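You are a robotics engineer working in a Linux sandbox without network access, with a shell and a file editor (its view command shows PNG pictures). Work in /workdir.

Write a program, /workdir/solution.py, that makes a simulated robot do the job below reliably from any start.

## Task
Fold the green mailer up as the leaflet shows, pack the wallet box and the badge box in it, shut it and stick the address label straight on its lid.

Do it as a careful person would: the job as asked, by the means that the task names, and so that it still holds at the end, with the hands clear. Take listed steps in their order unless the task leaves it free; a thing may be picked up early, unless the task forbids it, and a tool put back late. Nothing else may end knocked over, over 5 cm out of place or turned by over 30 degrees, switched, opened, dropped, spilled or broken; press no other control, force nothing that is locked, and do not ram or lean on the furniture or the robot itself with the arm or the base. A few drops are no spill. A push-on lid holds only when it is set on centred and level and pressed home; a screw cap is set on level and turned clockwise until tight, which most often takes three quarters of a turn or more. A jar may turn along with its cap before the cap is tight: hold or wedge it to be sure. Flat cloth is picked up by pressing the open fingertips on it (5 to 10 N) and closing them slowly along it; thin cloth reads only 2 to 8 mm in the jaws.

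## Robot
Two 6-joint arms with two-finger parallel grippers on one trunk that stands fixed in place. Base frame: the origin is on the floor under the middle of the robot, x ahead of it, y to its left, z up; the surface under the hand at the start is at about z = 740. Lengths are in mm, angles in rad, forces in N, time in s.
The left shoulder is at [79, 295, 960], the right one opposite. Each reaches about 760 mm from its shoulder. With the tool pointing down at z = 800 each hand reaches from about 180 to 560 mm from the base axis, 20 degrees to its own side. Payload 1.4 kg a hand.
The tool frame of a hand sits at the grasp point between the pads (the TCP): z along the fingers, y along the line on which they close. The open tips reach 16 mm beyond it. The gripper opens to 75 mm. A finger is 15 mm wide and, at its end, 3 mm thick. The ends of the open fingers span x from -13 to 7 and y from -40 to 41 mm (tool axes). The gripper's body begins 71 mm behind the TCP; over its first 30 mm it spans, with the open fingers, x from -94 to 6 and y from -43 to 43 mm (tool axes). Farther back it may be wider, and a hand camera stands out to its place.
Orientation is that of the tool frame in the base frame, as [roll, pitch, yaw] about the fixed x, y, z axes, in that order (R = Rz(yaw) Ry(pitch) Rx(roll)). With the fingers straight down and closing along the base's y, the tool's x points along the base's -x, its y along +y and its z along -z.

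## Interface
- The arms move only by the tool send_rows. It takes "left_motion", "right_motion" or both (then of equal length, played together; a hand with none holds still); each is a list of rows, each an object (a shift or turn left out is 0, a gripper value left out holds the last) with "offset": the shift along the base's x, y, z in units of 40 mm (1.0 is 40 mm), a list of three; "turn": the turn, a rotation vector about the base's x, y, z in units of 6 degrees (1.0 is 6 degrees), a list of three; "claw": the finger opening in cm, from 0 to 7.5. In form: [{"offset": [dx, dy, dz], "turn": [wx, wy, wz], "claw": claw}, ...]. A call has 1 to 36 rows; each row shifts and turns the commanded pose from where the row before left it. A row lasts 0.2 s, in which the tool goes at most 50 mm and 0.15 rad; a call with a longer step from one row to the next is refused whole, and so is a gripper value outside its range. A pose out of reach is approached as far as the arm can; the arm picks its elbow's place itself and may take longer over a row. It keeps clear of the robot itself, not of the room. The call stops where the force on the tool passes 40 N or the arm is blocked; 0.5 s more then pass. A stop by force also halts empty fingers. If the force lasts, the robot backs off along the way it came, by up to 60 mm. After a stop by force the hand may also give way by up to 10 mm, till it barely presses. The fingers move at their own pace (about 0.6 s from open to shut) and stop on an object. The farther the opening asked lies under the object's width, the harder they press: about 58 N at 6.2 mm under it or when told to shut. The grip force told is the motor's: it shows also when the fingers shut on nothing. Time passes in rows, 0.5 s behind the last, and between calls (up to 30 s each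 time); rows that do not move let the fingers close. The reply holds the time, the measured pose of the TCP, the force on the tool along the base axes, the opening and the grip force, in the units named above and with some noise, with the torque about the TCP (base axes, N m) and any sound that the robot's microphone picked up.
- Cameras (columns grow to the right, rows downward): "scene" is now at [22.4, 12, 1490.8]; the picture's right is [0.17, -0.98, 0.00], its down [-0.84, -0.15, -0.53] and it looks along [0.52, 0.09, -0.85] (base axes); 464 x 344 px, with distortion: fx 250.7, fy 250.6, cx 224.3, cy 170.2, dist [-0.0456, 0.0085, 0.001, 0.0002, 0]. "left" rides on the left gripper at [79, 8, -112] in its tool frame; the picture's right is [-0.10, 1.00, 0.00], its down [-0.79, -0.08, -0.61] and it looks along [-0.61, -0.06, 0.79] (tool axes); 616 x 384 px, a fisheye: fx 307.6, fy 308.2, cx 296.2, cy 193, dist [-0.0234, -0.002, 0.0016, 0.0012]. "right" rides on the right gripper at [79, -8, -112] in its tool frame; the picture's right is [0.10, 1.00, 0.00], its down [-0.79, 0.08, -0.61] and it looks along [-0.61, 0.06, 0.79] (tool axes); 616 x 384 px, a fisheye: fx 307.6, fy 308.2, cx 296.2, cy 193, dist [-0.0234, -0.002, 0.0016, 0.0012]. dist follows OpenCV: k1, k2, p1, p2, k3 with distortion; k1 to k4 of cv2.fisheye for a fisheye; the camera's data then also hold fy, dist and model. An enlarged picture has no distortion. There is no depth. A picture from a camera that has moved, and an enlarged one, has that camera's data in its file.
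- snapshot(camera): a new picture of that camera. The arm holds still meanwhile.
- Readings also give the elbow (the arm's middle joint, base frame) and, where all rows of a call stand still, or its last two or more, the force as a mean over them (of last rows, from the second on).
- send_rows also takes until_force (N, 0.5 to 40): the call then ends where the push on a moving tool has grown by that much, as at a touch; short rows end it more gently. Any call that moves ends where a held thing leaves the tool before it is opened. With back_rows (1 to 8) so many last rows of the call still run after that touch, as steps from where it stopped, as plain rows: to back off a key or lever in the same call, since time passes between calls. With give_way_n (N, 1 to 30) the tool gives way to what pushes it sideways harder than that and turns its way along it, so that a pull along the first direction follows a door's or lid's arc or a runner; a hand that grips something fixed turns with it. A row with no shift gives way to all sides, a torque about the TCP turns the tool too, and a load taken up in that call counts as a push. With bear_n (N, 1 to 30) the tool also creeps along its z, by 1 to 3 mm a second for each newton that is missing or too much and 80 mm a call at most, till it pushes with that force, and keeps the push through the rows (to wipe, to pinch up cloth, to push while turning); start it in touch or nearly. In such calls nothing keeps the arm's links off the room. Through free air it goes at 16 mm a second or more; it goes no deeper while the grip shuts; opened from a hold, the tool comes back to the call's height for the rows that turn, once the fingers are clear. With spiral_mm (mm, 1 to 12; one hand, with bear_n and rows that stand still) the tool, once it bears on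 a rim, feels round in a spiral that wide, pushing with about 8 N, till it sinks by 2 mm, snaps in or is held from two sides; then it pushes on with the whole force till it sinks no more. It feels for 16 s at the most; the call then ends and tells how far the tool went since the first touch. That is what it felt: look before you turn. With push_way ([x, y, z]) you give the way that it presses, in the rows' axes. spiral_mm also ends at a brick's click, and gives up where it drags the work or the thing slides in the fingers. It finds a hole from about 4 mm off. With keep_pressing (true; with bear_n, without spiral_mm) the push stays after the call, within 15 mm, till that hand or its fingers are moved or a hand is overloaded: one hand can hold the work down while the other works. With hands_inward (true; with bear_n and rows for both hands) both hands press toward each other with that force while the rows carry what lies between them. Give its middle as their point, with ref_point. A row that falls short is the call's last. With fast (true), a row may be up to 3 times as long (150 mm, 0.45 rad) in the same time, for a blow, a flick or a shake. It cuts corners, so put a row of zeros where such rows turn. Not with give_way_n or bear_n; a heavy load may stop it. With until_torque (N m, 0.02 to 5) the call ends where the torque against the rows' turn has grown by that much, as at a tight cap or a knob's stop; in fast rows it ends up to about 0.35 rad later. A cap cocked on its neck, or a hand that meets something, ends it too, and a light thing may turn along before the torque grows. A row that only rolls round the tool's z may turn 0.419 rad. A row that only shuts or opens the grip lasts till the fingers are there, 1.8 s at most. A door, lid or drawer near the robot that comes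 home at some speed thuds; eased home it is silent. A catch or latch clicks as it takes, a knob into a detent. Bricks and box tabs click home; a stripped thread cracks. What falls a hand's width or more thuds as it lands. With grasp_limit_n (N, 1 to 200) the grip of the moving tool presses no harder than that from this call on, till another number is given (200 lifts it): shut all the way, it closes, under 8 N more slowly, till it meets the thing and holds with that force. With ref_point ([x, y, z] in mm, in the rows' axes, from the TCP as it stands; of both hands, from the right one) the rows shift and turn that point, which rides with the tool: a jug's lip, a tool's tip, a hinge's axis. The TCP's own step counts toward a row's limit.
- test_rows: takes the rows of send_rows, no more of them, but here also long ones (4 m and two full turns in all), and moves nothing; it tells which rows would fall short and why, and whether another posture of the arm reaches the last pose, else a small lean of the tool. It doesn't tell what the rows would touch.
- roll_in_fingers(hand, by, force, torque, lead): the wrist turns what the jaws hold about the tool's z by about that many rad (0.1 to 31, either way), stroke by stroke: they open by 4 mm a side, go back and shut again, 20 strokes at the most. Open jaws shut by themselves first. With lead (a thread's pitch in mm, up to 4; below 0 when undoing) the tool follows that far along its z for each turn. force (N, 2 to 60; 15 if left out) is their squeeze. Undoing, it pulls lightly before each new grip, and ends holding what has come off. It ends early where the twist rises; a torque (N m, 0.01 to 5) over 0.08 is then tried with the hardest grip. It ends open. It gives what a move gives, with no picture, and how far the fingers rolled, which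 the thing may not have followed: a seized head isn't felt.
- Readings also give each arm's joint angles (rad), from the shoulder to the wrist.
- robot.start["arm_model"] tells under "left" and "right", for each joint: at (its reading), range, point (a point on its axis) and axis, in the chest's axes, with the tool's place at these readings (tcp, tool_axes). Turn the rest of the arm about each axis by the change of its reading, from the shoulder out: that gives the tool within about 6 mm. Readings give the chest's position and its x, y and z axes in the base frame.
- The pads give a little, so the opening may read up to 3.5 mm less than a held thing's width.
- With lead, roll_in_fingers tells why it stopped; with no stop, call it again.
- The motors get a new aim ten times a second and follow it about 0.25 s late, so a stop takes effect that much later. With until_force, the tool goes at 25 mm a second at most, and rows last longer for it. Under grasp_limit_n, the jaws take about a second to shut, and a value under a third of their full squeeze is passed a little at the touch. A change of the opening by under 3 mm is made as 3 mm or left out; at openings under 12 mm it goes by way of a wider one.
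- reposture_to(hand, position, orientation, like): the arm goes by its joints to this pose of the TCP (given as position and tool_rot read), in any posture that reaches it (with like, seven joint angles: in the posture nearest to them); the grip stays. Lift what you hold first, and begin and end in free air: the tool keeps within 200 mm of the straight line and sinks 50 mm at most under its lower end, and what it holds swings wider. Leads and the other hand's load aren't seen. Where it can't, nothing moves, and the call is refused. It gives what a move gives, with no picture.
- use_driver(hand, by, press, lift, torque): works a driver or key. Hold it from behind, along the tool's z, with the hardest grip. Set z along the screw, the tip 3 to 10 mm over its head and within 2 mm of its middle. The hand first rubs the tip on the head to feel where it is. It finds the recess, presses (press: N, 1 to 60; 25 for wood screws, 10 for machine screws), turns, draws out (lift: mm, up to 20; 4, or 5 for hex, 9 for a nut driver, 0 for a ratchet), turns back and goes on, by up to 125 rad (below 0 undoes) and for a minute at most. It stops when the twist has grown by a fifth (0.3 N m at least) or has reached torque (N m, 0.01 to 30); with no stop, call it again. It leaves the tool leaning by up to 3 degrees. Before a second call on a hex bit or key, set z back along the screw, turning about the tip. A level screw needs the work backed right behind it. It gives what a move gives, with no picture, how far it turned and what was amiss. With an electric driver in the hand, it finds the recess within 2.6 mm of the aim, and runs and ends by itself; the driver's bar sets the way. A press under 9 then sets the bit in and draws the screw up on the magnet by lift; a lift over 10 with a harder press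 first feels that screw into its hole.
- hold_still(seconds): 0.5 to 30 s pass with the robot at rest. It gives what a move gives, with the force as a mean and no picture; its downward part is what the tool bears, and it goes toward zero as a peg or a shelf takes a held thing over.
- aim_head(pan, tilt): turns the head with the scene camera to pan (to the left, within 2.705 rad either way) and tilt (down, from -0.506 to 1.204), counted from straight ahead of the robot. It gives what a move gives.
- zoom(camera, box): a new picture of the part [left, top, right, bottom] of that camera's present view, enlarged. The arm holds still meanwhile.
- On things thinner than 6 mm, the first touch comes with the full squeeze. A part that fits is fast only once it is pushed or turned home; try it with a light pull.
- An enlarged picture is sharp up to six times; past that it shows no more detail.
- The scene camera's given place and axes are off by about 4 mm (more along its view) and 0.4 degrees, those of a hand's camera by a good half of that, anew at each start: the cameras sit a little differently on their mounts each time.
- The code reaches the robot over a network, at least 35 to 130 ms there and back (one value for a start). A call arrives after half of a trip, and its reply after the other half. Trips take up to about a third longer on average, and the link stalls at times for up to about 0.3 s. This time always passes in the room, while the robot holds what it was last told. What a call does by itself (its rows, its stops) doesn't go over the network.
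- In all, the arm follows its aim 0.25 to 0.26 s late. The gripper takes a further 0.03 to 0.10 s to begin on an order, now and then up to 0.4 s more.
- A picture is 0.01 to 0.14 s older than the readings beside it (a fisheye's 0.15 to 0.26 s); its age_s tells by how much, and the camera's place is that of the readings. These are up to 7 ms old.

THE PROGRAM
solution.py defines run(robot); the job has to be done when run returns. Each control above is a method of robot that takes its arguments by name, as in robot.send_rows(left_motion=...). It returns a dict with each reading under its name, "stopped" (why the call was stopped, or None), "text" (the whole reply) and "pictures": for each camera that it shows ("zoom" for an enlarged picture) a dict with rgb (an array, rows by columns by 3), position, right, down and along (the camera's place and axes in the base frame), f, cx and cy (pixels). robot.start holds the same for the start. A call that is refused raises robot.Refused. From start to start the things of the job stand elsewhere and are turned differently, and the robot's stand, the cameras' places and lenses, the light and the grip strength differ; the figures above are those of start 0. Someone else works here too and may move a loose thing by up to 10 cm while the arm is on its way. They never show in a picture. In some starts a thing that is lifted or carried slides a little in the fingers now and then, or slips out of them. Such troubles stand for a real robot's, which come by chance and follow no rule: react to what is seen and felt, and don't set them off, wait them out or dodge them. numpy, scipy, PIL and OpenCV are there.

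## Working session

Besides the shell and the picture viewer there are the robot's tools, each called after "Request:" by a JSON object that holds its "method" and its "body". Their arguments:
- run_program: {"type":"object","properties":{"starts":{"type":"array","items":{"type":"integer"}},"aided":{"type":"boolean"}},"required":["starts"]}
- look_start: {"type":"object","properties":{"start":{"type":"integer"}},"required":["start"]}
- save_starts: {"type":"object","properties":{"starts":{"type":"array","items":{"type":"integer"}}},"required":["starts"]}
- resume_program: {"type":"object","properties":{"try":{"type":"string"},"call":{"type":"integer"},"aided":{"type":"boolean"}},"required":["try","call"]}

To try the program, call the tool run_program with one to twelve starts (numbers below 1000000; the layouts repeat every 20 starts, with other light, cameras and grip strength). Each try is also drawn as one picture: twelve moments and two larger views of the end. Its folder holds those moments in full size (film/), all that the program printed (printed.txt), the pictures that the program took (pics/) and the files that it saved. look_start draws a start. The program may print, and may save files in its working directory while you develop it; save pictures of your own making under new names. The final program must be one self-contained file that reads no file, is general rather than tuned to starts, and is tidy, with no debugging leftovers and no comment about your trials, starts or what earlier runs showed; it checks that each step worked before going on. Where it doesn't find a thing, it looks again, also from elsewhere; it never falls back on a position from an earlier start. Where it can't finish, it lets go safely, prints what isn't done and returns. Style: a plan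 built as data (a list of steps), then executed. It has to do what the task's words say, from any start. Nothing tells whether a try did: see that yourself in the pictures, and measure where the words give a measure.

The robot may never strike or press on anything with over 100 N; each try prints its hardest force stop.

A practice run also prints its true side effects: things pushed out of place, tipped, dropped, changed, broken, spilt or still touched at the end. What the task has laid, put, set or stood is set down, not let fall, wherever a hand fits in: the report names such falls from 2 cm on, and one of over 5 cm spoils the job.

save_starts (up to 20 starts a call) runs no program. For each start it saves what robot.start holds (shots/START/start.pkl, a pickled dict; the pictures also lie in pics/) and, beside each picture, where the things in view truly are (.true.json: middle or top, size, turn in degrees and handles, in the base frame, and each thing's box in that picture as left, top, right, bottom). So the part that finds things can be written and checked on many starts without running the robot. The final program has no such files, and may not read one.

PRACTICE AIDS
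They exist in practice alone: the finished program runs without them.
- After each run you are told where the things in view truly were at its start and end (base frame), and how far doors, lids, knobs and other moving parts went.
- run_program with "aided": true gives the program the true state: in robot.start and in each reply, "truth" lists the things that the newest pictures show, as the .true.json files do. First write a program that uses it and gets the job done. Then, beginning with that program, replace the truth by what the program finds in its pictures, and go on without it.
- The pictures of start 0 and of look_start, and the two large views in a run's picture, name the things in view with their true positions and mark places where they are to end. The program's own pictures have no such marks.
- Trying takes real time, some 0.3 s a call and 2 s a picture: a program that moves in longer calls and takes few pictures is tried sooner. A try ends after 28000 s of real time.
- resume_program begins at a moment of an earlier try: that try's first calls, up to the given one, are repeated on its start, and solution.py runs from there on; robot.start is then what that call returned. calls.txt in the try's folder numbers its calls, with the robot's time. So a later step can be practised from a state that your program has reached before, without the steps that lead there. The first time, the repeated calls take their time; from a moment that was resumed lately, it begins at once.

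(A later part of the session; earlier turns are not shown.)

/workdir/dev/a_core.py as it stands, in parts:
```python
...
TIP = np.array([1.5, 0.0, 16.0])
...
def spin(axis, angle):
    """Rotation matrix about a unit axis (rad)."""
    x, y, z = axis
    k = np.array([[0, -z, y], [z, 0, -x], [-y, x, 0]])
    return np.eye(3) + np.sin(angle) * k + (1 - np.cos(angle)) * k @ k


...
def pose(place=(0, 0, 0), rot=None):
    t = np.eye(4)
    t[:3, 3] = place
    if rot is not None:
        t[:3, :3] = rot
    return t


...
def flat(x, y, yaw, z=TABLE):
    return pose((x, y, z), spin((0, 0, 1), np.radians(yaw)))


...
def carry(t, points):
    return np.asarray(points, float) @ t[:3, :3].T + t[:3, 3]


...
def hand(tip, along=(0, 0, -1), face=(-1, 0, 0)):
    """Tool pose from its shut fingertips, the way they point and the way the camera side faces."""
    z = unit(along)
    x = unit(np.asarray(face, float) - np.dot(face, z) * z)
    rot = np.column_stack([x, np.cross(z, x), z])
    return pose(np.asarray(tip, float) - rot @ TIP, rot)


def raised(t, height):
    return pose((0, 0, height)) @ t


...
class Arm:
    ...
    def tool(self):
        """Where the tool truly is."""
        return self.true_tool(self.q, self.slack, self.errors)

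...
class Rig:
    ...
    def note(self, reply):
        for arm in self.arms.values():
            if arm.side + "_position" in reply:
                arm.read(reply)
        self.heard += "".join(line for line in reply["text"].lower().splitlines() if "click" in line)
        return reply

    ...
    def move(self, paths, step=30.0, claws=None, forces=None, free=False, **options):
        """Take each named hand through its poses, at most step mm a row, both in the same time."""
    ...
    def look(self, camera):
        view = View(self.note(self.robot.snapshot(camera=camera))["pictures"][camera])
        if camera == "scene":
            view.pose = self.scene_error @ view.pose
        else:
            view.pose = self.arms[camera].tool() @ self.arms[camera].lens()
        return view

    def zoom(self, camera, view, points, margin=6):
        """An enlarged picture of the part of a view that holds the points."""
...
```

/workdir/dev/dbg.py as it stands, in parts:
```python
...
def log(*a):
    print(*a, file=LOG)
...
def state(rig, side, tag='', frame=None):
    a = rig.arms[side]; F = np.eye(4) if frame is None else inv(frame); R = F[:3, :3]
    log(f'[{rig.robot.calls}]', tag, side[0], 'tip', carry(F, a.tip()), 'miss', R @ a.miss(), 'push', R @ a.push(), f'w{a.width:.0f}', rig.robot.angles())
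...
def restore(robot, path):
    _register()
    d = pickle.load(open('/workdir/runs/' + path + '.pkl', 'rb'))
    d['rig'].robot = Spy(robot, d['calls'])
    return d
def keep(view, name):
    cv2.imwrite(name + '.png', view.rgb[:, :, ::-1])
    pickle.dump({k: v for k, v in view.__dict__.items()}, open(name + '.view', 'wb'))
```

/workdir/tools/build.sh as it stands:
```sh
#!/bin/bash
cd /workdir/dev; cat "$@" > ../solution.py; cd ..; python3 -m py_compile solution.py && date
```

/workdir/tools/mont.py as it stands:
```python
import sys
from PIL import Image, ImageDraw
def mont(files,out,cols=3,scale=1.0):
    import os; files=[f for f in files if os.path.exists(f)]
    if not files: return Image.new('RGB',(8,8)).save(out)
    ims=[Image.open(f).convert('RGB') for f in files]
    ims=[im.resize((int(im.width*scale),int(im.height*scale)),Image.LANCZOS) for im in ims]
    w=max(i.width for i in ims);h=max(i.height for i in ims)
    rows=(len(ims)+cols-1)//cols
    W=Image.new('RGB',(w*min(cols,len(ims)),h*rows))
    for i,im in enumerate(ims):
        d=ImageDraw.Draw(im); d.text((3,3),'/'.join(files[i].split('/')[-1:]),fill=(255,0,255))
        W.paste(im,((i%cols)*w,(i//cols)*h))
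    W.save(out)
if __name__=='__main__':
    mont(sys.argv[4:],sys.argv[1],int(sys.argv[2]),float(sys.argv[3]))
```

```bash
cd /workdir
cat > dev/x_help.py <<'EOF'

class Dev:
    def __init__(s,robot,path):
        d=restore(robot,path); s.d=d; s.rig=d['rig']; s.M=d['M'] if 'M' in d else d['blank']; s.scene=d.get('scene') or s.rig.look('scene')
    def P(s,side,tip,out=0,back=0,twist=0):
        k=-s.rig.arms[side].sign
        rot=spin((0,1,0),np.radians(k*out))@spin((1,0,0),np.radians(back))@spin((0,0,1),np.radians(k*twist))@hand((0,0,0),(0,0,-1),(0,-1,0))[:3,:3]
        return s.M@pose(np.array(tip,float)*[k,1,1]-rot@TIP,rot)
    def go(s,side,tag,*poses,step=30,f=None,claw=None,**kw):
        k=-s.rig.arms[side].sign
        P=[p if isinstance(p,np.ndarray) else s.P(side,p[:3],*p[3:]) for p in poses]
        s.rig.move({side:P},step=step,claws={side:claw} if claw is not None else None,forces={side:s.M[:3,:3]@(np.array(f,float)*[k,1,1])} if f is not None else None,free=f is None and step>=20,**kw)
        s.st(side,tag)
    def st(s,side,tag): state(s.rig,side,tag,s.M)
    def hold(s,side,x,y,*o,z=3,force=20,above=60):
        s.go(side,'above',(x,y,z+above,*o),(x,y,z+6,*o),claw=0)
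        s.go(side,'touch',(x,y,z,*o),step=4,f=(0,0,-3))
        s.go(side,'hold',(x,y,z,*o),step=4,f=(0,0,-force))
    def up(s,side,h=40):
        a=s.rig.arms[side]; s.go(side,'ease',a.tool(),f=(0,0,0)); s.go(side,'up',raised(a.aim,h),step=20)
    def wait(s,t,side='left'): s.rig.note(s.rig.robot.hold_still(seconds=t)); s.st(side,f'wait{t}')
    def pic(s,name,P=((-150,-120,0),(150,150,120))): keep(s.rig.zoom('scene',s.scene,carry(s.M,P)),name)
    def cam(s,side,name): keep(s.rig.look(side),name); s.st(side,'cam')
    def save(s,name): save(name,rig=s.rig,M=s.M,scene=s.scene)
    def true(s):
        m=s.rig.robot.truth['green mailer']; s.M=flat(m['centre'][0],m['centre'][1]-3.5,m['yaw']); log('M',m['centre'],m['yaw'])
cs=lambda a:(np.cos(np.radians(a)),np.sin(np.radians(a)))
EOF
cat > dev/e12.py <<'EOF'
def run(robot):
    D=Dev(robot,'009_start14/cal'); go=D.go
    D.hold('right',50,95,25,15)
    Y=170; B=20
    go('left','pre',(132,Y,70,8,B),(132,Y,10,8,B),claw=0)
    D.save('wing')
    go('left','down',(131,Y,1,8,B),step=4,f=(0,0,-2))
    go('left','push',(124,Y,1,8,B),step=3,f=(-5,0,-2))
    for a in (5,10,15,20,25,30,35,40):
        c,s=cs(a); r=52.7; f=4
        go('left',f'a{a}',(71.5+r*c,Y,1+r*s,8,B),step=3,f=(-f*c,0,-f*s+0.5))
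    D.wait(3); D.cam('left','c0')
    go('left','off',(135,Y,35,8,B),(135,Y,10,50,B),step=8); D.cam('left','c1'); D.pic('b')
    D.save('done')
EOF
tools/build.sh a_core.py b_blank.py dbg.py x_help.py e12.py
```

```text
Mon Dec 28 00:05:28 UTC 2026
```

Request:
{"method": "resume_program", "body": {"try": "009_start14", "call": 30, "aided": true}}

```text
start 14: the program ran to its end; ended at 77 s after 20 calls; force stops 0; side effects: order box back is still touched; picture: runs/020_start14/film.png
truly, at the start (base frame, mm): green mailer middle [406.0, 57.0, 741.0], turned -88.0 degrees; wallet box middle [450.0, 349.0, 749.0], turned -94.0 degrees; green mailer inside top [410.0, 58.0, 743.0], turned -88.0 degrees; badge box middle [563.0, 351.0, 748.0], turned -160.0 degrees; address label middle [511.0, -311.0, 815.0], turned -75.0 degrees; green mailer right front ear middle [331.0, -48.0, 741.0], turned to -0.0 degrees (shut 90.0, open 0.0); green mailer front wall middle [326.0, 54.0, 741.0], turned to 0.0 degrees (shut 90.0, open 0.0); green mailer right outer wall middle [410.0, -56.0, 741.0], turned to -0.0 degrees (shut 90.0, open 0.0); green mailer right wall top middle [412.0, -88.0, 741.0], turned to -0.0 degrees (shut 90.0, open 0.0); green mailer right inner wall middle [413.0, -120.0, 741.0], turned to -0.0 degrees (shut 90.0, open 0.0); green mailer right back ear middle [490.0, -42.0, 741.0], turned to 0.0 degrees (shut 90.0, open 0.0); green mailer left front ear middle [323.0, 157.0, 741.0], turned to -0.0 degrees (shut 90.0, open 0.0); green mailer back wall middle [487.0, 60.0, 741.0], turned to -0.0 degrees (shut 90.0, open 0.0); green mailer left outer wall middle [402.0, 170.0, 741.0], turned to -0.0 degrees (shut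 90.0, open 0.0); green mailer left wall top middle [401.0, 203.0, 741.0], turned to -0.0 degrees (shut 90.0, open 0.0); green mailer right lid wing middle [570.0, -30.0, 741.0], turned to 0.0 degrees (shut 90.0, open 0.0)
truly, at the end (base frame, mm): green mailer middle [407.0, 58.0, 742.0], turned -89.0 degrees; wallet box middle [450.0, 349.0, 749.0], turned -94.0 degrees; green mailer inside top [411.0, 58.0, 743.0], turned -89.0 degrees; badge box middle [563.0, 351.0, 748.0], turned -160.0 degrees; address label middle [511.0, -311.0, 815.0], turned -75.0 degrees; green mailer right back ear middle [489.0, -42.0, 742.0], turned to 0.0 degrees (shut 90.0, open 0.0); green mailer left lid wing middle [566.0, 155.0, 742.0], turned to -0.2 degrees (shut 90.0, open 0.0); green mailer back wall middle [489.0, 60.0, 741.0], turned to -0.0 degrees (shut 90.0, open 0.0); green mailer right lid wing middle [570.0, -32.0, 742.0], turned to 0.0 degrees (shut 90.0, open 0.0); green mailer lid middle [568.0, 62.0, 742.0], turned to 0.4 degrees (shut 90.0, open 0.0); green mailer left back ear middle [485.0, 162.0, 742.0], turned to 0.0 degrees (shut 90.0, open 0.0); green mailer right outer wall middle [410.0, -55.0, 742.0], turned to 0.0 degrees (shut 90.0, open 0.0); green mailer right wall top middle [410.0, -87.0, 742.0], turned to -0.0 degrees (shut 90.0, open 0.0); green mailer right inner wall middle [411.0, -119.0, 742.0], turned to -0.0 degrees (shut 90.0, open 0.0); green mailer tuck flap middle [644.0, 63.0, 742.0], turned to -0.0 degrees (shut 90.0, open 0.0); green mailer left wall top middle [405.0, 204.0, 742.0], turned to -0.0 degrees (shut 90.0, open 0.0)
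truly, parts that move: green mailer right front ear turns from 90 (shut) to 0 (open) degrees: -0 at the start, -0 to -0 on the way, -0 at the end; green mailer front wall turns from 90 (shut) to 0 (open) degrees: 0 at the start, 0 to 0 on the way, 0 at the end; green mailer right outer wall turns from 90 (shut) to 0 (open) degrees: -0 at the start, -0 to -0 on the way, 0 at the end; green mailer right wall top turns from 90 (shut) to 0 (open) degrees: -0 at the start, -0 to -0 on the way, -0 at the end; green mailer right inner wall turns from 90 (shut) to 0 (open) degrees: -0 at the start, -0 to -0 on the way, -0 at the end; green mailer right back ear turns from 90 (shut) to 0 (open) degrees: 0 at the start, 0 to 0 on the way, 0 at the end; green mailer left front ear turns from 90 (shut) to 0 (open) degrees: -0 at the start, -0 to -0 on the way, -0 at the end; green mailer back wall turns from 90 (shut) to 0 (open) degrees: -0 at the start, -0 to -0 on the way, -0 at the end
```

```bash
cd /workdir/runs/020_start14 && cat log.txt; python3 ../../tools/mont.py /tmp/m.png 3 0.7 c0.png c1.png b.png
```

```text
[32] above r tip [49.1 94.1  7.5] miss [0.9 0.9 1.5] push [-0.5  0.2 -0.6] w0  M=[406.0, 57.0, 741.0] -88.0 t0
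[33] touch r tip [49.  91.5  3.6] miss [ 1.   3.5 -0.6] push [-1.5  0.7 -3.9] w0  M=[406.0, 57.0, 742.0] -88.0 t0
[34] hold r tip [49.3 91.2  1.6] miss [0.7 3.8 1.4] push [-1.1  0.8 -9.9] w0  M=[406.0, 57.0, 742.0] -88.0 t0
[35] pre l tip [-126.6  168.2   11.8] miss [-5.4  1.8 -1.8] push [ 0.2  0.3 -1.6] w0  M=[406.0, 57.0, 742.0] -88.0 t0
saved wing at call 35
[36] down l tip [-129.4  163.6    0.8] miss [-1.6  6.4  0.2] push [ 0.4  0.5 -3.2] w0  M=[406.0, 57.0, 742.0] -88.0 t0
[37] push l tip [-123.7  164.     0.4] miss [-0.3  6.   0.6] push [ 3.5  0.1 -2.3] w0  M=[407.0, 58.0, 742.0] -88.0 t0
[38] a5 l tip [-123.7  164.4    0.8] miss [-0.3  5.6  4.8] push [ 2.2 -0.6  1.9] w0 LLW=1.0 M=[407.0, 58.0, 742.0] -88.0 t0
[39] a10 l tip [-123.1  165.     5.1] miss [-0.3  5.   5. ] push [ 2.3 -0.7  1.6] w0 LLW=6.1 M=[407.0, 58.0, 742.0] -88.0 t0
[40] a15 l tip [-107.8  165.1   12.5] miss [-14.7   4.9   2.1] push [ 1.2 -0.4  1. ] w0 L=0.4 M=[408.0, 58.0, 742.0] -89.0 t0
[41] a20 l tip [-100.2  165.9   18.6] miss [-20.8   4.1   0.4] push [ 0.3 -0.3  1.1] w0 L=0.4 M=[408.0, 58.0, 742.0] -89.0 t0
[42] a25 l tip [-100.1  166.    19.4] miss [-19.2   4.    3.9] push [-0.  -0.7  1.4] w0 L=0.4 M=[408.0, 58.0, 742.0] -89.0 t0
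[43] a30 l tip [-99.2 165.2  23.8] miss [-18.    4.8   3.5] push [ 0.  -0.1  0.4] w0 L=0.4 M=[408.0, 58.0, 742.0] -89.0 t0
[44] a35 l tip [-95.9 162.6  24. ] miss [-18.8   7.4   7.2] push [-0.1 -0.2  0.8] w0 L=0.4 M=[408.0, 58.0, 742.0] -89.0 t0
[45] a40 l tip [-94.5 161.7  26.2] miss [-17.4   8.3   8.6] push [-0.2 -0.3  0.9] w0 L=0.4 M=[408.0, 58.0, 742.0] -89.0 t0
[46] wait3 l tip [-94.2 161.8  26.6] miss [-17.6   8.2   8.2] push [-0.1 -0.2  0.7] w0 L=0.4 M=[408.0, 58.0, 742.0] -89.0 t0
[47] cam l tip [-94.2 161.8  26.6] miss [-17.6   8.2   8.2] push [-0.1 -0.2  0.7] w0 L=0.4 M=[408.0, 58.0, 742.0] -89.0 t0
[48] off l tip [-135.9  166.     5.5] miss [0.9 4.  4.5] push [ 0.1  0.  -0. ] w0 L=0.4 M=[407.0, 58.0, 742.0] -89.0 t0
[49] cam l tip [-135.9  166.     5.5] miss [0.9 4.  4.5] push [ 0.1  0.  -0. ] w0 L=0.4 M=[407.0, 58.0, 742.0] -89.0 t0
saved done at call 50
```

View /tmp/m.png

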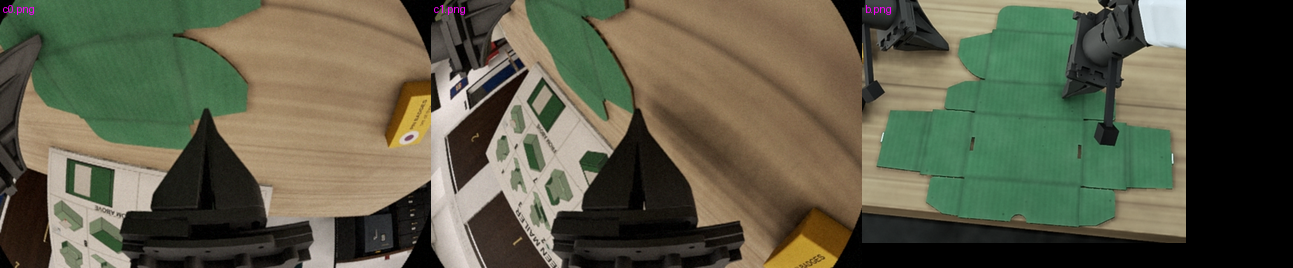

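```bash
cd /workdir && ls dev tools runs
```

```text
dev:
a_core.py
b_blank.py
cal_dev.py
dbg.py
e1.py
e10.py
e11.py
e12.py
e2.py
e3.py
e4.py
e5.py
e6.py
e7.py
e8.py
e9.py
kin0.py
lib0.py
x_help.py

runs:
002_start1
003_start14
004_start14
005_start14
005_start18
006_start14
007_start14
008_start14
009_start14
010_start14
011_start14
012_start14
013_start14
014_start14
015_start14
016_start14
017_start14
018_start14
019_start14
020_start14

tools:
build.sh
calfit.py
calgls.py
calmodel.py
env.py
fric.py
geom.py
mont.py
rect.py
t3.py
```

```bash
cd /workdir && cat dev/a_core.py
```

```text
import numpy as np
import cv2
from scipy.spatial.transform import Rotation

SIDES = ("left", "right")
TABLE = 740.0
TIP = np.array([1.5, 0.0, 16.0])


class Trouble(Exception):
    """A step could not be done or did not work."""


# ---------------------------------------------------------------- poses

def unit(v):
    v = np.asarray(v, float)
    return v / np.linalg.norm(v)


def spin(axis, angle):
    """Rotation matrix about a unit axis (rad)."""
    x, y, z = axis
    k = np.array([[0, -z, y], [z, 0, -x], [-y, x, 0]])
    return np.eye(3) + np.sin(angle) * k + (1 - np.cos(angle)) * k @ k


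def from_vector(v):
    size = np.linalg.norm(v)
    return spin(np.asarray(v) / size, size) if size > 1e-12 else np.eye(3)


def to_vector(rot):
    return cv2.Rodrigues(np.ascontiguousarray(rot))[0].ravel() if np.trace(rot) < 2.9 else \
        np.array([rot[2, 1] - rot[1, 2], rot[0, 2] - rot[2, 0], rot[1, 0] - rot[0, 1]]) \
        * (0.5 + (3 - np.trace(rot)) / 12)


def pose(place=(0, 0, 0), rot=None):
    t = np.eye(4)
    t[:3, 3] = place
    if rot is not None:
        t[:3, :3] = rot
    return t


def about(point, axis, degrees):
    """The motion that turns about a line."""
    rot = spin(unit(axis), np.radians(degrees))
    return pose(point - rot @ np.asarray(point, float), rot)


def flat(x, y, yaw, z=TABLE):
    return pose((x, y, z), spin((0, 0, 1), np.radians(yaw)))


def yaw_of(t):
    return np.degrees(np.arctan2(t[1, 0], t[0, 0]))


def wrap(degrees, period=360.0):
    return (degrees + period / 2) % period - period / 2


def inv(t):
    return pose(-t[:3, :3].T @ t[:3, 3], t[:3, :3].T)


def carry(t, points):
    return np.asarray(points, float) @ t[:3, :3].T + t[:3, 3]


def gap(a, b):
    """Shift and turn that take pose a to pose b."""
    return np.r_[b[:3, 3] - a[:3, 3], to_vector(b[:3, :3] @ a[:3, :3].T)]


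def nudged(t, d):
    return pose(t[:3, 3] + d[:3], from_vector(d[3:]) @ t[:3, :3])


def hand(tip, along=(0, 0, -1), face=(-1, 0, 0)):
    """Tool pose from its shut fingertips, the way they point and the way the camera side faces."""
    z = unit(along)
    x = unit(np.asarray(face, float) - np.dot(face, z) * z)
    rot = np.column_stack([x, np.cross(z, x), z])
    return pose(np.asarray(tip, float) - rot @ TIP, rot)


def raised(t, height):
    return pose((0, 0, height)) @ t


# ---------------------------------------------------------------- one arm

class Arm:
    """Kinematics of one arm, with what is known of its joint errors and friction."""

    JOINTS = [0, 1, 3, 4, 5, 6]
    STIFFNESS = np.array([80, 80, 80, 10, 10, 10]) * 1000.0
    PLAY = np.radians([0.23, 0.13, 0.14, 0.15, 0.16, 0.27])
    DROOP = np.radians([0, 0, 0, 0.28, 0.12, 0.08])
    # The errors: joint offsets (6), the foot's shift and turn (6), the camera mount's (6), the amount of play.
    USUAL = np.r_[np.zeros(18), 1.0]
    SPREAD = np.r_[np.radians([0.8, 0.8, 0.8, 2.5, 1.5, 3]), 4, 4, 2.5, np.radians([0.45, 0.45, 0.01]),
                   [1.0] * 3, np.radians([0.15] * 3), 0.35]

    def __init__(self, start, side):
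        model, chest = start["arm_model"][side], np.array(start["chest position"])
        self.side = side
        self.sign = 1 if side == "left" else -1
        self.zero = np.array(model["at"])[self.JOINTS]
        self.limits = np.array(model["range"])[self.JOINTS]
        self.points = np.array(model["point"])[self.JOINTS] + chest
        self.axes = np.array([unit(a) for a in np.array(model["axis"])[self.JOINTS]])
        self.home = pose(model["tcp"] + chest, Rotation.from_matrix(np.transpose(model["tool_axes"])).as_matrix())
        self.errors = self.USUAL.copy()
        self.lag = np.radians([[0.35, 0.85, 0.75, 0.8, 0.65, 0.4]] * 2)
        self.way = np.zeros(6)
        self.command = None
        self.read(start)
        self.restart()
        self.mount = inv(self.reading) @ View(start["pictures"][side]).pose

    def read(self, reply):
        rot = Rotation.from_euler("xyz", reply[self.side + "_tool_rot"]).as_matrix()
        self.reading = pose(reply[self.side + "_position"], rot)
        self.q = self.solve(self.reading, np.array(reply[self.side + "_joint angles"])[self.JOINTS])[0]
        self.command = self.reading if self.command is None else self.command
        self.wound = self.solve(self.command, self.q)[0] - self.q
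        self.slack = np.tanh(self.wound / (0.6 * self.lag.mean(0)))
        self.width = reply[self.side + "_width"]
        self.force = np.array(reply[self.side + "_contact_force"])

    def chain(self, q):
        """The tool's pose, and a point and the direction of each joint's axis."""
        rot, shift = np.eye(3), np.zeros(3)
        points, axes = np.empty((6, 3)), np.empty((6, 3))
        for i in range(6):
            points[i], axes[i] = rot @ self.points[i] + shift, rot @ self.axes[i]
            rot = rot @ spin(self.axes[i], q[i] - self.zero[i])
            shift = points[i] - rot @ self.points[i]
        return pose(shift, rot) @ self.home, points, axes

    def jacobian(self, q):
        tool, points, axes = self.chain(q)
        return tool, np.vstack([np.cross(axes, tool[:3, 3] - points).T, axes.T])

    def solve(self, target, q=None):
        """Joint angles for a tool pose, and how far (rad) they stay from their ends."""
        if q is None:
            away = target[:2, 3] - self.points[0, :2]
            q = [np.arctan2(away[1], away[0]) * self.axes[0, 2], 0.4, 1.7, 0.8, 1.57, 0.0]
        q, scale = np.array(q, float), np.array([1, 1, 1, 200, 200, 200])
        for _ in range(40):
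            tool, jac = self.jacobian(q)
            miss, jac = gap(tool, target) * scale, jac * scale[:, None]
            if np.linalg.norm(miss) < 0.02:
                return q, np.minimum(q - self.limits[:, 0], self.limits[:, 1] - q).min()
            step = np.linalg.solve(jac.T @ jac + 10 * np.eye(6), jac.T @ miss)
            q += step * min(1, 0.5 / np.abs(step).max())
        return q, -9.0

    def weight(self, q):
        """Rough gravity torque on each joint (N m)."""
        tool, points, axes = self.chain(q)
        masses = np.array([1.3, 1.0, 0.45, 0.4, 0.7])[:, None]
        middles = np.vstack([(points[1:4] + points[2:5]) / 2, points[5], carry(tool, (-35, 0, -95))])
        levers = [((middles[max(j - 1, 0):] - points[j]) * masses[max(j - 1, 0):]).sum(0) for j in range(6)]
        return (axes * np.cross(levers, (0, 0, -0.00981))).sum(1)

    def true_joints(self, q, slack, errors):
        return q + errors[:6] + self.DROOP * np.tanh(self.weight(q) / 0.1) - errors[18] * self.PLAY * slack

    def foot(self, errors):
        """The motion from where the arm is said to be mounted to where it is."""
        return nudged(pose(self.points[0]), errors[6:12]) @ pose(-self.points[0])

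    def true_tool(self, q, slack, errors):
        return self.foot(errors) @ self.chain(self.true_joints(q, slack, errors))[0]

    def tool(self):
        """Where the tool truly is."""
        return self.true_tool(self.q, self.slack, self.errors)

    def tip(self):
        return carry(self.tool(), TIP)

    def lens(self, errors=None):
        """The camera's pose in the tool frame."""
        return nudged(self.mount, (self.errors if errors is None else errors)[12:18])

    def miss(self):
        """From where the fingertips are to where they are wanted."""
        return carry(self.aim, TIP) - self.tip()

    def push(self):
        """The force that the fingertips exert, from how far the joints are wound up."""
        wound = self.wound - np.clip(self.wound, -self.lag[0], self.lag[1]) * 0.9
        tool, points, axes = self.chain(self.q)
        levers = np.cross(axes, carry(tool, TIP) - points)
        return np.linalg.lstsq(levers / self.STIFFNESS[:, None], wound, rcond=None)[0]

    def row(self, target, force):
        """The row that takes the tool to a true pose, allowing for friction, play and a wanted push."""
        q, room = self.solve(inv(self.foot(self.errors)) @ target, self.aim_q)
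        if room < -1:
            raise Trouble(f"the {self.side} hand can't reach {np.round(target[:3, 3])}")
        self.way = np.clip(self.way + (q - self.aim_q) / np.radians(0.15), -1, 1)
        self.aim, self.aim_q = target, q
        wind = self.way * np.where(self.way > 0, self.lag[1], self.lag[0]) + self.load
        tool, points, axes = self.chain(q)
        wind += np.cross(axes, carry(tool, TIP) - points) @ force / self.STIFFNESS
        motors = 2 * q - self.true_joints(q, np.tanh(wind / (0.6 * self.lag.mean(0))), self.errors) + wind
        motors = np.clip(motors, self.limits[:, 0] + 0.02, self.limits[:, 1] - 0.02)
        step = gap(self.command, self.chain(motors)[0])
        step /= max(1, np.linalg.norm(step[:3]) / 49, np.linalg.norm(step[3:]) / 0.148)
        self.command = nudged(self.command, step)
        return {"offset": (step[:3] / 40).tolist(), "turn": (np.degrees(step[3:]) / 6).tolist()}

    def learn_friction(self):
        """After a move through free air: note how far each joint trails."""
        trail = self.wound - self.load
        for j in np.flatnonzero(np.abs(self.way) == 1):
            k = int(self.way[j] > 0)
            self.lag[k, j] += 0.3 * (np.clip(trail[j] * self.way[j], 0, 0.03) - self.lag[k, j])

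    def restart(self):
        """Plan on from where the tool is."""
        self.aim_q = self.true_joints(self.q, self.slack, self.errors)
        self.aim = self.tool()
        self.load = np.zeros(6)


# ---------------------------------------------------------------- pictures

class View:
    """A picture with its camera."""

    def __init__(self, picture):
        self.rgb = np.asarray(picture["rgb"])
        axes = np.column_stack([picture["right"], picture["down"], picture["along"]])
        self.pose = pose(picture["position"], Rotation.from_matrix(axes).as_matrix())
        self.focal = np.array([picture["f"], picture.get("fy", picture["f"])], float)
        self.centre = np.array([picture["cx"], picture["cy"]], float)
        self.model, self.dist = picture.get("model"), picture.get("dist")
        self.hidden = np.zeros(self.rgb.shape[:2], np.uint8)

    def project(self, points, camera=None):
        q = carry(inv(self.pose if camera is None else camera), points)
        d = self.dist
        if self.model == "fisheye":
            r = np.hypot(q[..., 0], q[..., 1]) + 1e-9
            t = np.minimum(np.arctan2(r, q[..., 2]), 1.6)
            xy = q[..., :2] * (t * (1 + d[0] * t**2 + d[1] * t**4 + d[2] * t**6 + d[3] * t**8) / r)[..., None]
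        else:
            xy = q[..., :2] / np.maximum(q[..., 2:], 1.0)
            if self.model == "radial":
                x, y = xy[..., 0], xy[..., 1]
                r2 = x * x + y * y
                k = 1 + d[0] * r2 + d[1] * r2**2 + d[4] * r2**3
                xy = np.stack([x * k + 2 * d[2] * x * y + d[3] * (r2 + 2 * x * x),
                               y * k + d[2] * (r2 + 2 * y * y) + 2 * d[3] * x * y], -1)
        return xy * self.focal + self.centre

    def colours(self, blur=0.7):
        """The picture as floats, with what the hands hide blanked out."""
        image = cv2.GaussianBlur(self.rgb.astype(np.float32), (0, 0), blur)
        image[self.hidden > 0] = np.nan
        return image

    def from_above(self, frame, xs, ys, z=0.0):
        """The picture laid out on a plane of a frame; rows follow ys and columns xs."""
        x, y = np.meshgrid(xs, ys)
        return sample(self.colours(), self.project(carry(frame, np.stack([x, y, 0 * x + z], -1))))


def sample(image, at):
    at = np.clip(at, -9, 9999).astype(np.float32)
    return cv2.remap(image, at[..., 0], at[..., 1], cv2.INTER_LINEAR,
                     borderMode=cv2.BORDER_CONSTANT, borderValue=(np.nan,) * 4)


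def greenness(image):
    return (image[..., 1] - image[..., 0]) / (image.sum(-1) + 30)


# ---------------------------------------------------------------- both arms

class Rig:
    """Moves the arms along true poses and takes pictures."""

    def __init__(self, robot):
        self.robot = robot
        self.arms = {side: Arm(robot.start, side) for side in SIDES}
        self.heard = ""
        self.scene_error = np.eye(4)

    def note(self, reply):
        for arm in self.arms.values():
            if arm.side + "_position" in reply:
                arm.read(reply)
        self.heard += "".join(line for line in reply["text"].lower().splitlines() if "click" in line)
        return reply

    def rows_to(self, arm, targets, step):
        """Split a path through the targets into poses one row apart."""
        poses, last = [], arm.aim
        for target in targets:
            d = gap(last @ pose(TIP), target @ pose(TIP))
            count = max(1, int(np.ceil(max(np.linalg.norm(d[:3]) / step,
                                           np.linalg.norm(d[3:]) / min(0.11, step / 150)))))
            poses += [nudged(last @ pose(TIP), d * (i + 1) / count) @ pose(-TIP) for i in range(count)]
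            last = target
        return poses

    def move(self, paths, step=30.0, claws=None, forces=None, free=False, **options):
        """Take each named hand through its poses, at most step mm a row, both in the same time."""
        claws, forces = claws or {}, forces or {}
        paths = {side: self.rows_to(self.arms[side], path if isinstance(path, list) else [path], step)
                 for side, path in paths.items()}
        count = max(len(path) for path in paths.values())
        if free:
            for side in paths:
                self.arms[side].load = np.zeros(6)
        for first in range(0, count, 36):
            motions = {}
            for side, path in paths.items():
                force = forces.get(side, np.zeros(3))
                rows = [self.arms[side].row(path[min(i, len(path) - 1)], force)
                        for i in range(first, min(first + 36, count))]
                if side in claws:
                    rows[0]["claw"] = claws[side] / 10
                motions[side + "_motion"] = rows
            reply = self.note(self.robot.send_rows(**motions, **options))
            if reply["stopped"] or "out of reach" in reply["text"]:
                for side in paths:
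                    self.arms[side].command = self.arms[side].reading
                    self.arms[side].restart()
                raise Trouble("a move was cut short: " + str(reply["stopped"] or "out of reach"))
        if free:
            for side in paths:
                self.arms[side].learn_friction()

    def settle(self, side, within=1.2, tries=3):
        """In free air: bring the fingertips closer to their aim."""
        arm = self.arms[side]
        for _ in range(tries):
            if np.linalg.norm(arm.miss()) < within:
                break
            short = arm.aim_q - arm.true_joints(arm.q, arm.slack, arm.errors)
            turn_back = (np.abs(short) > np.radians(0.12)) & (short * arm.way <= 0)
            arm.way[turn_back] = np.sign(short[turn_back]) * 0.8
            arm.load = np.where(turn_back, 0, arm.load + short * (short * arm.way > 0))
            self.move({side: arm.aim})

    def look(self, camera):
        view = View(self.note(self.robot.snapshot(camera=camera))["pictures"][camera])
        if camera == "scene":
            view.pose = self.scene_error @ view.pose
        else:
            view.pose = self.arms[camera].tool() @ self.arms[camera].lens()
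        return view

    def zoom(self, camera, view, points, margin=6):
        """An enlarged picture of the part of a view that holds the points."""
        at, size = view.project(points), np.array(view.rgb.shape[1::-1], float)
        low, high = at.min(0) - margin, at.max(0) + margin
        half = size * np.clip(((high - low) / size).max(), 1 / 6, 1) / 2
        middle = np.clip((low + high) / 2, half, size - half)
        reply = self.robot.zoom(camera=camera, box=np.r_[middle - half, middle + half].tolist())
        close = View(reply["pictures"]["zoom"])
        if camera == "scene":
            close.pose = self.scene_error @ close.pose
        else:
            arm = self.arms[camera]
            close.pose = arm.tool() @ arm.lens() @ inv(arm.reading @ arm.mount) @ close.pose
        return close
```

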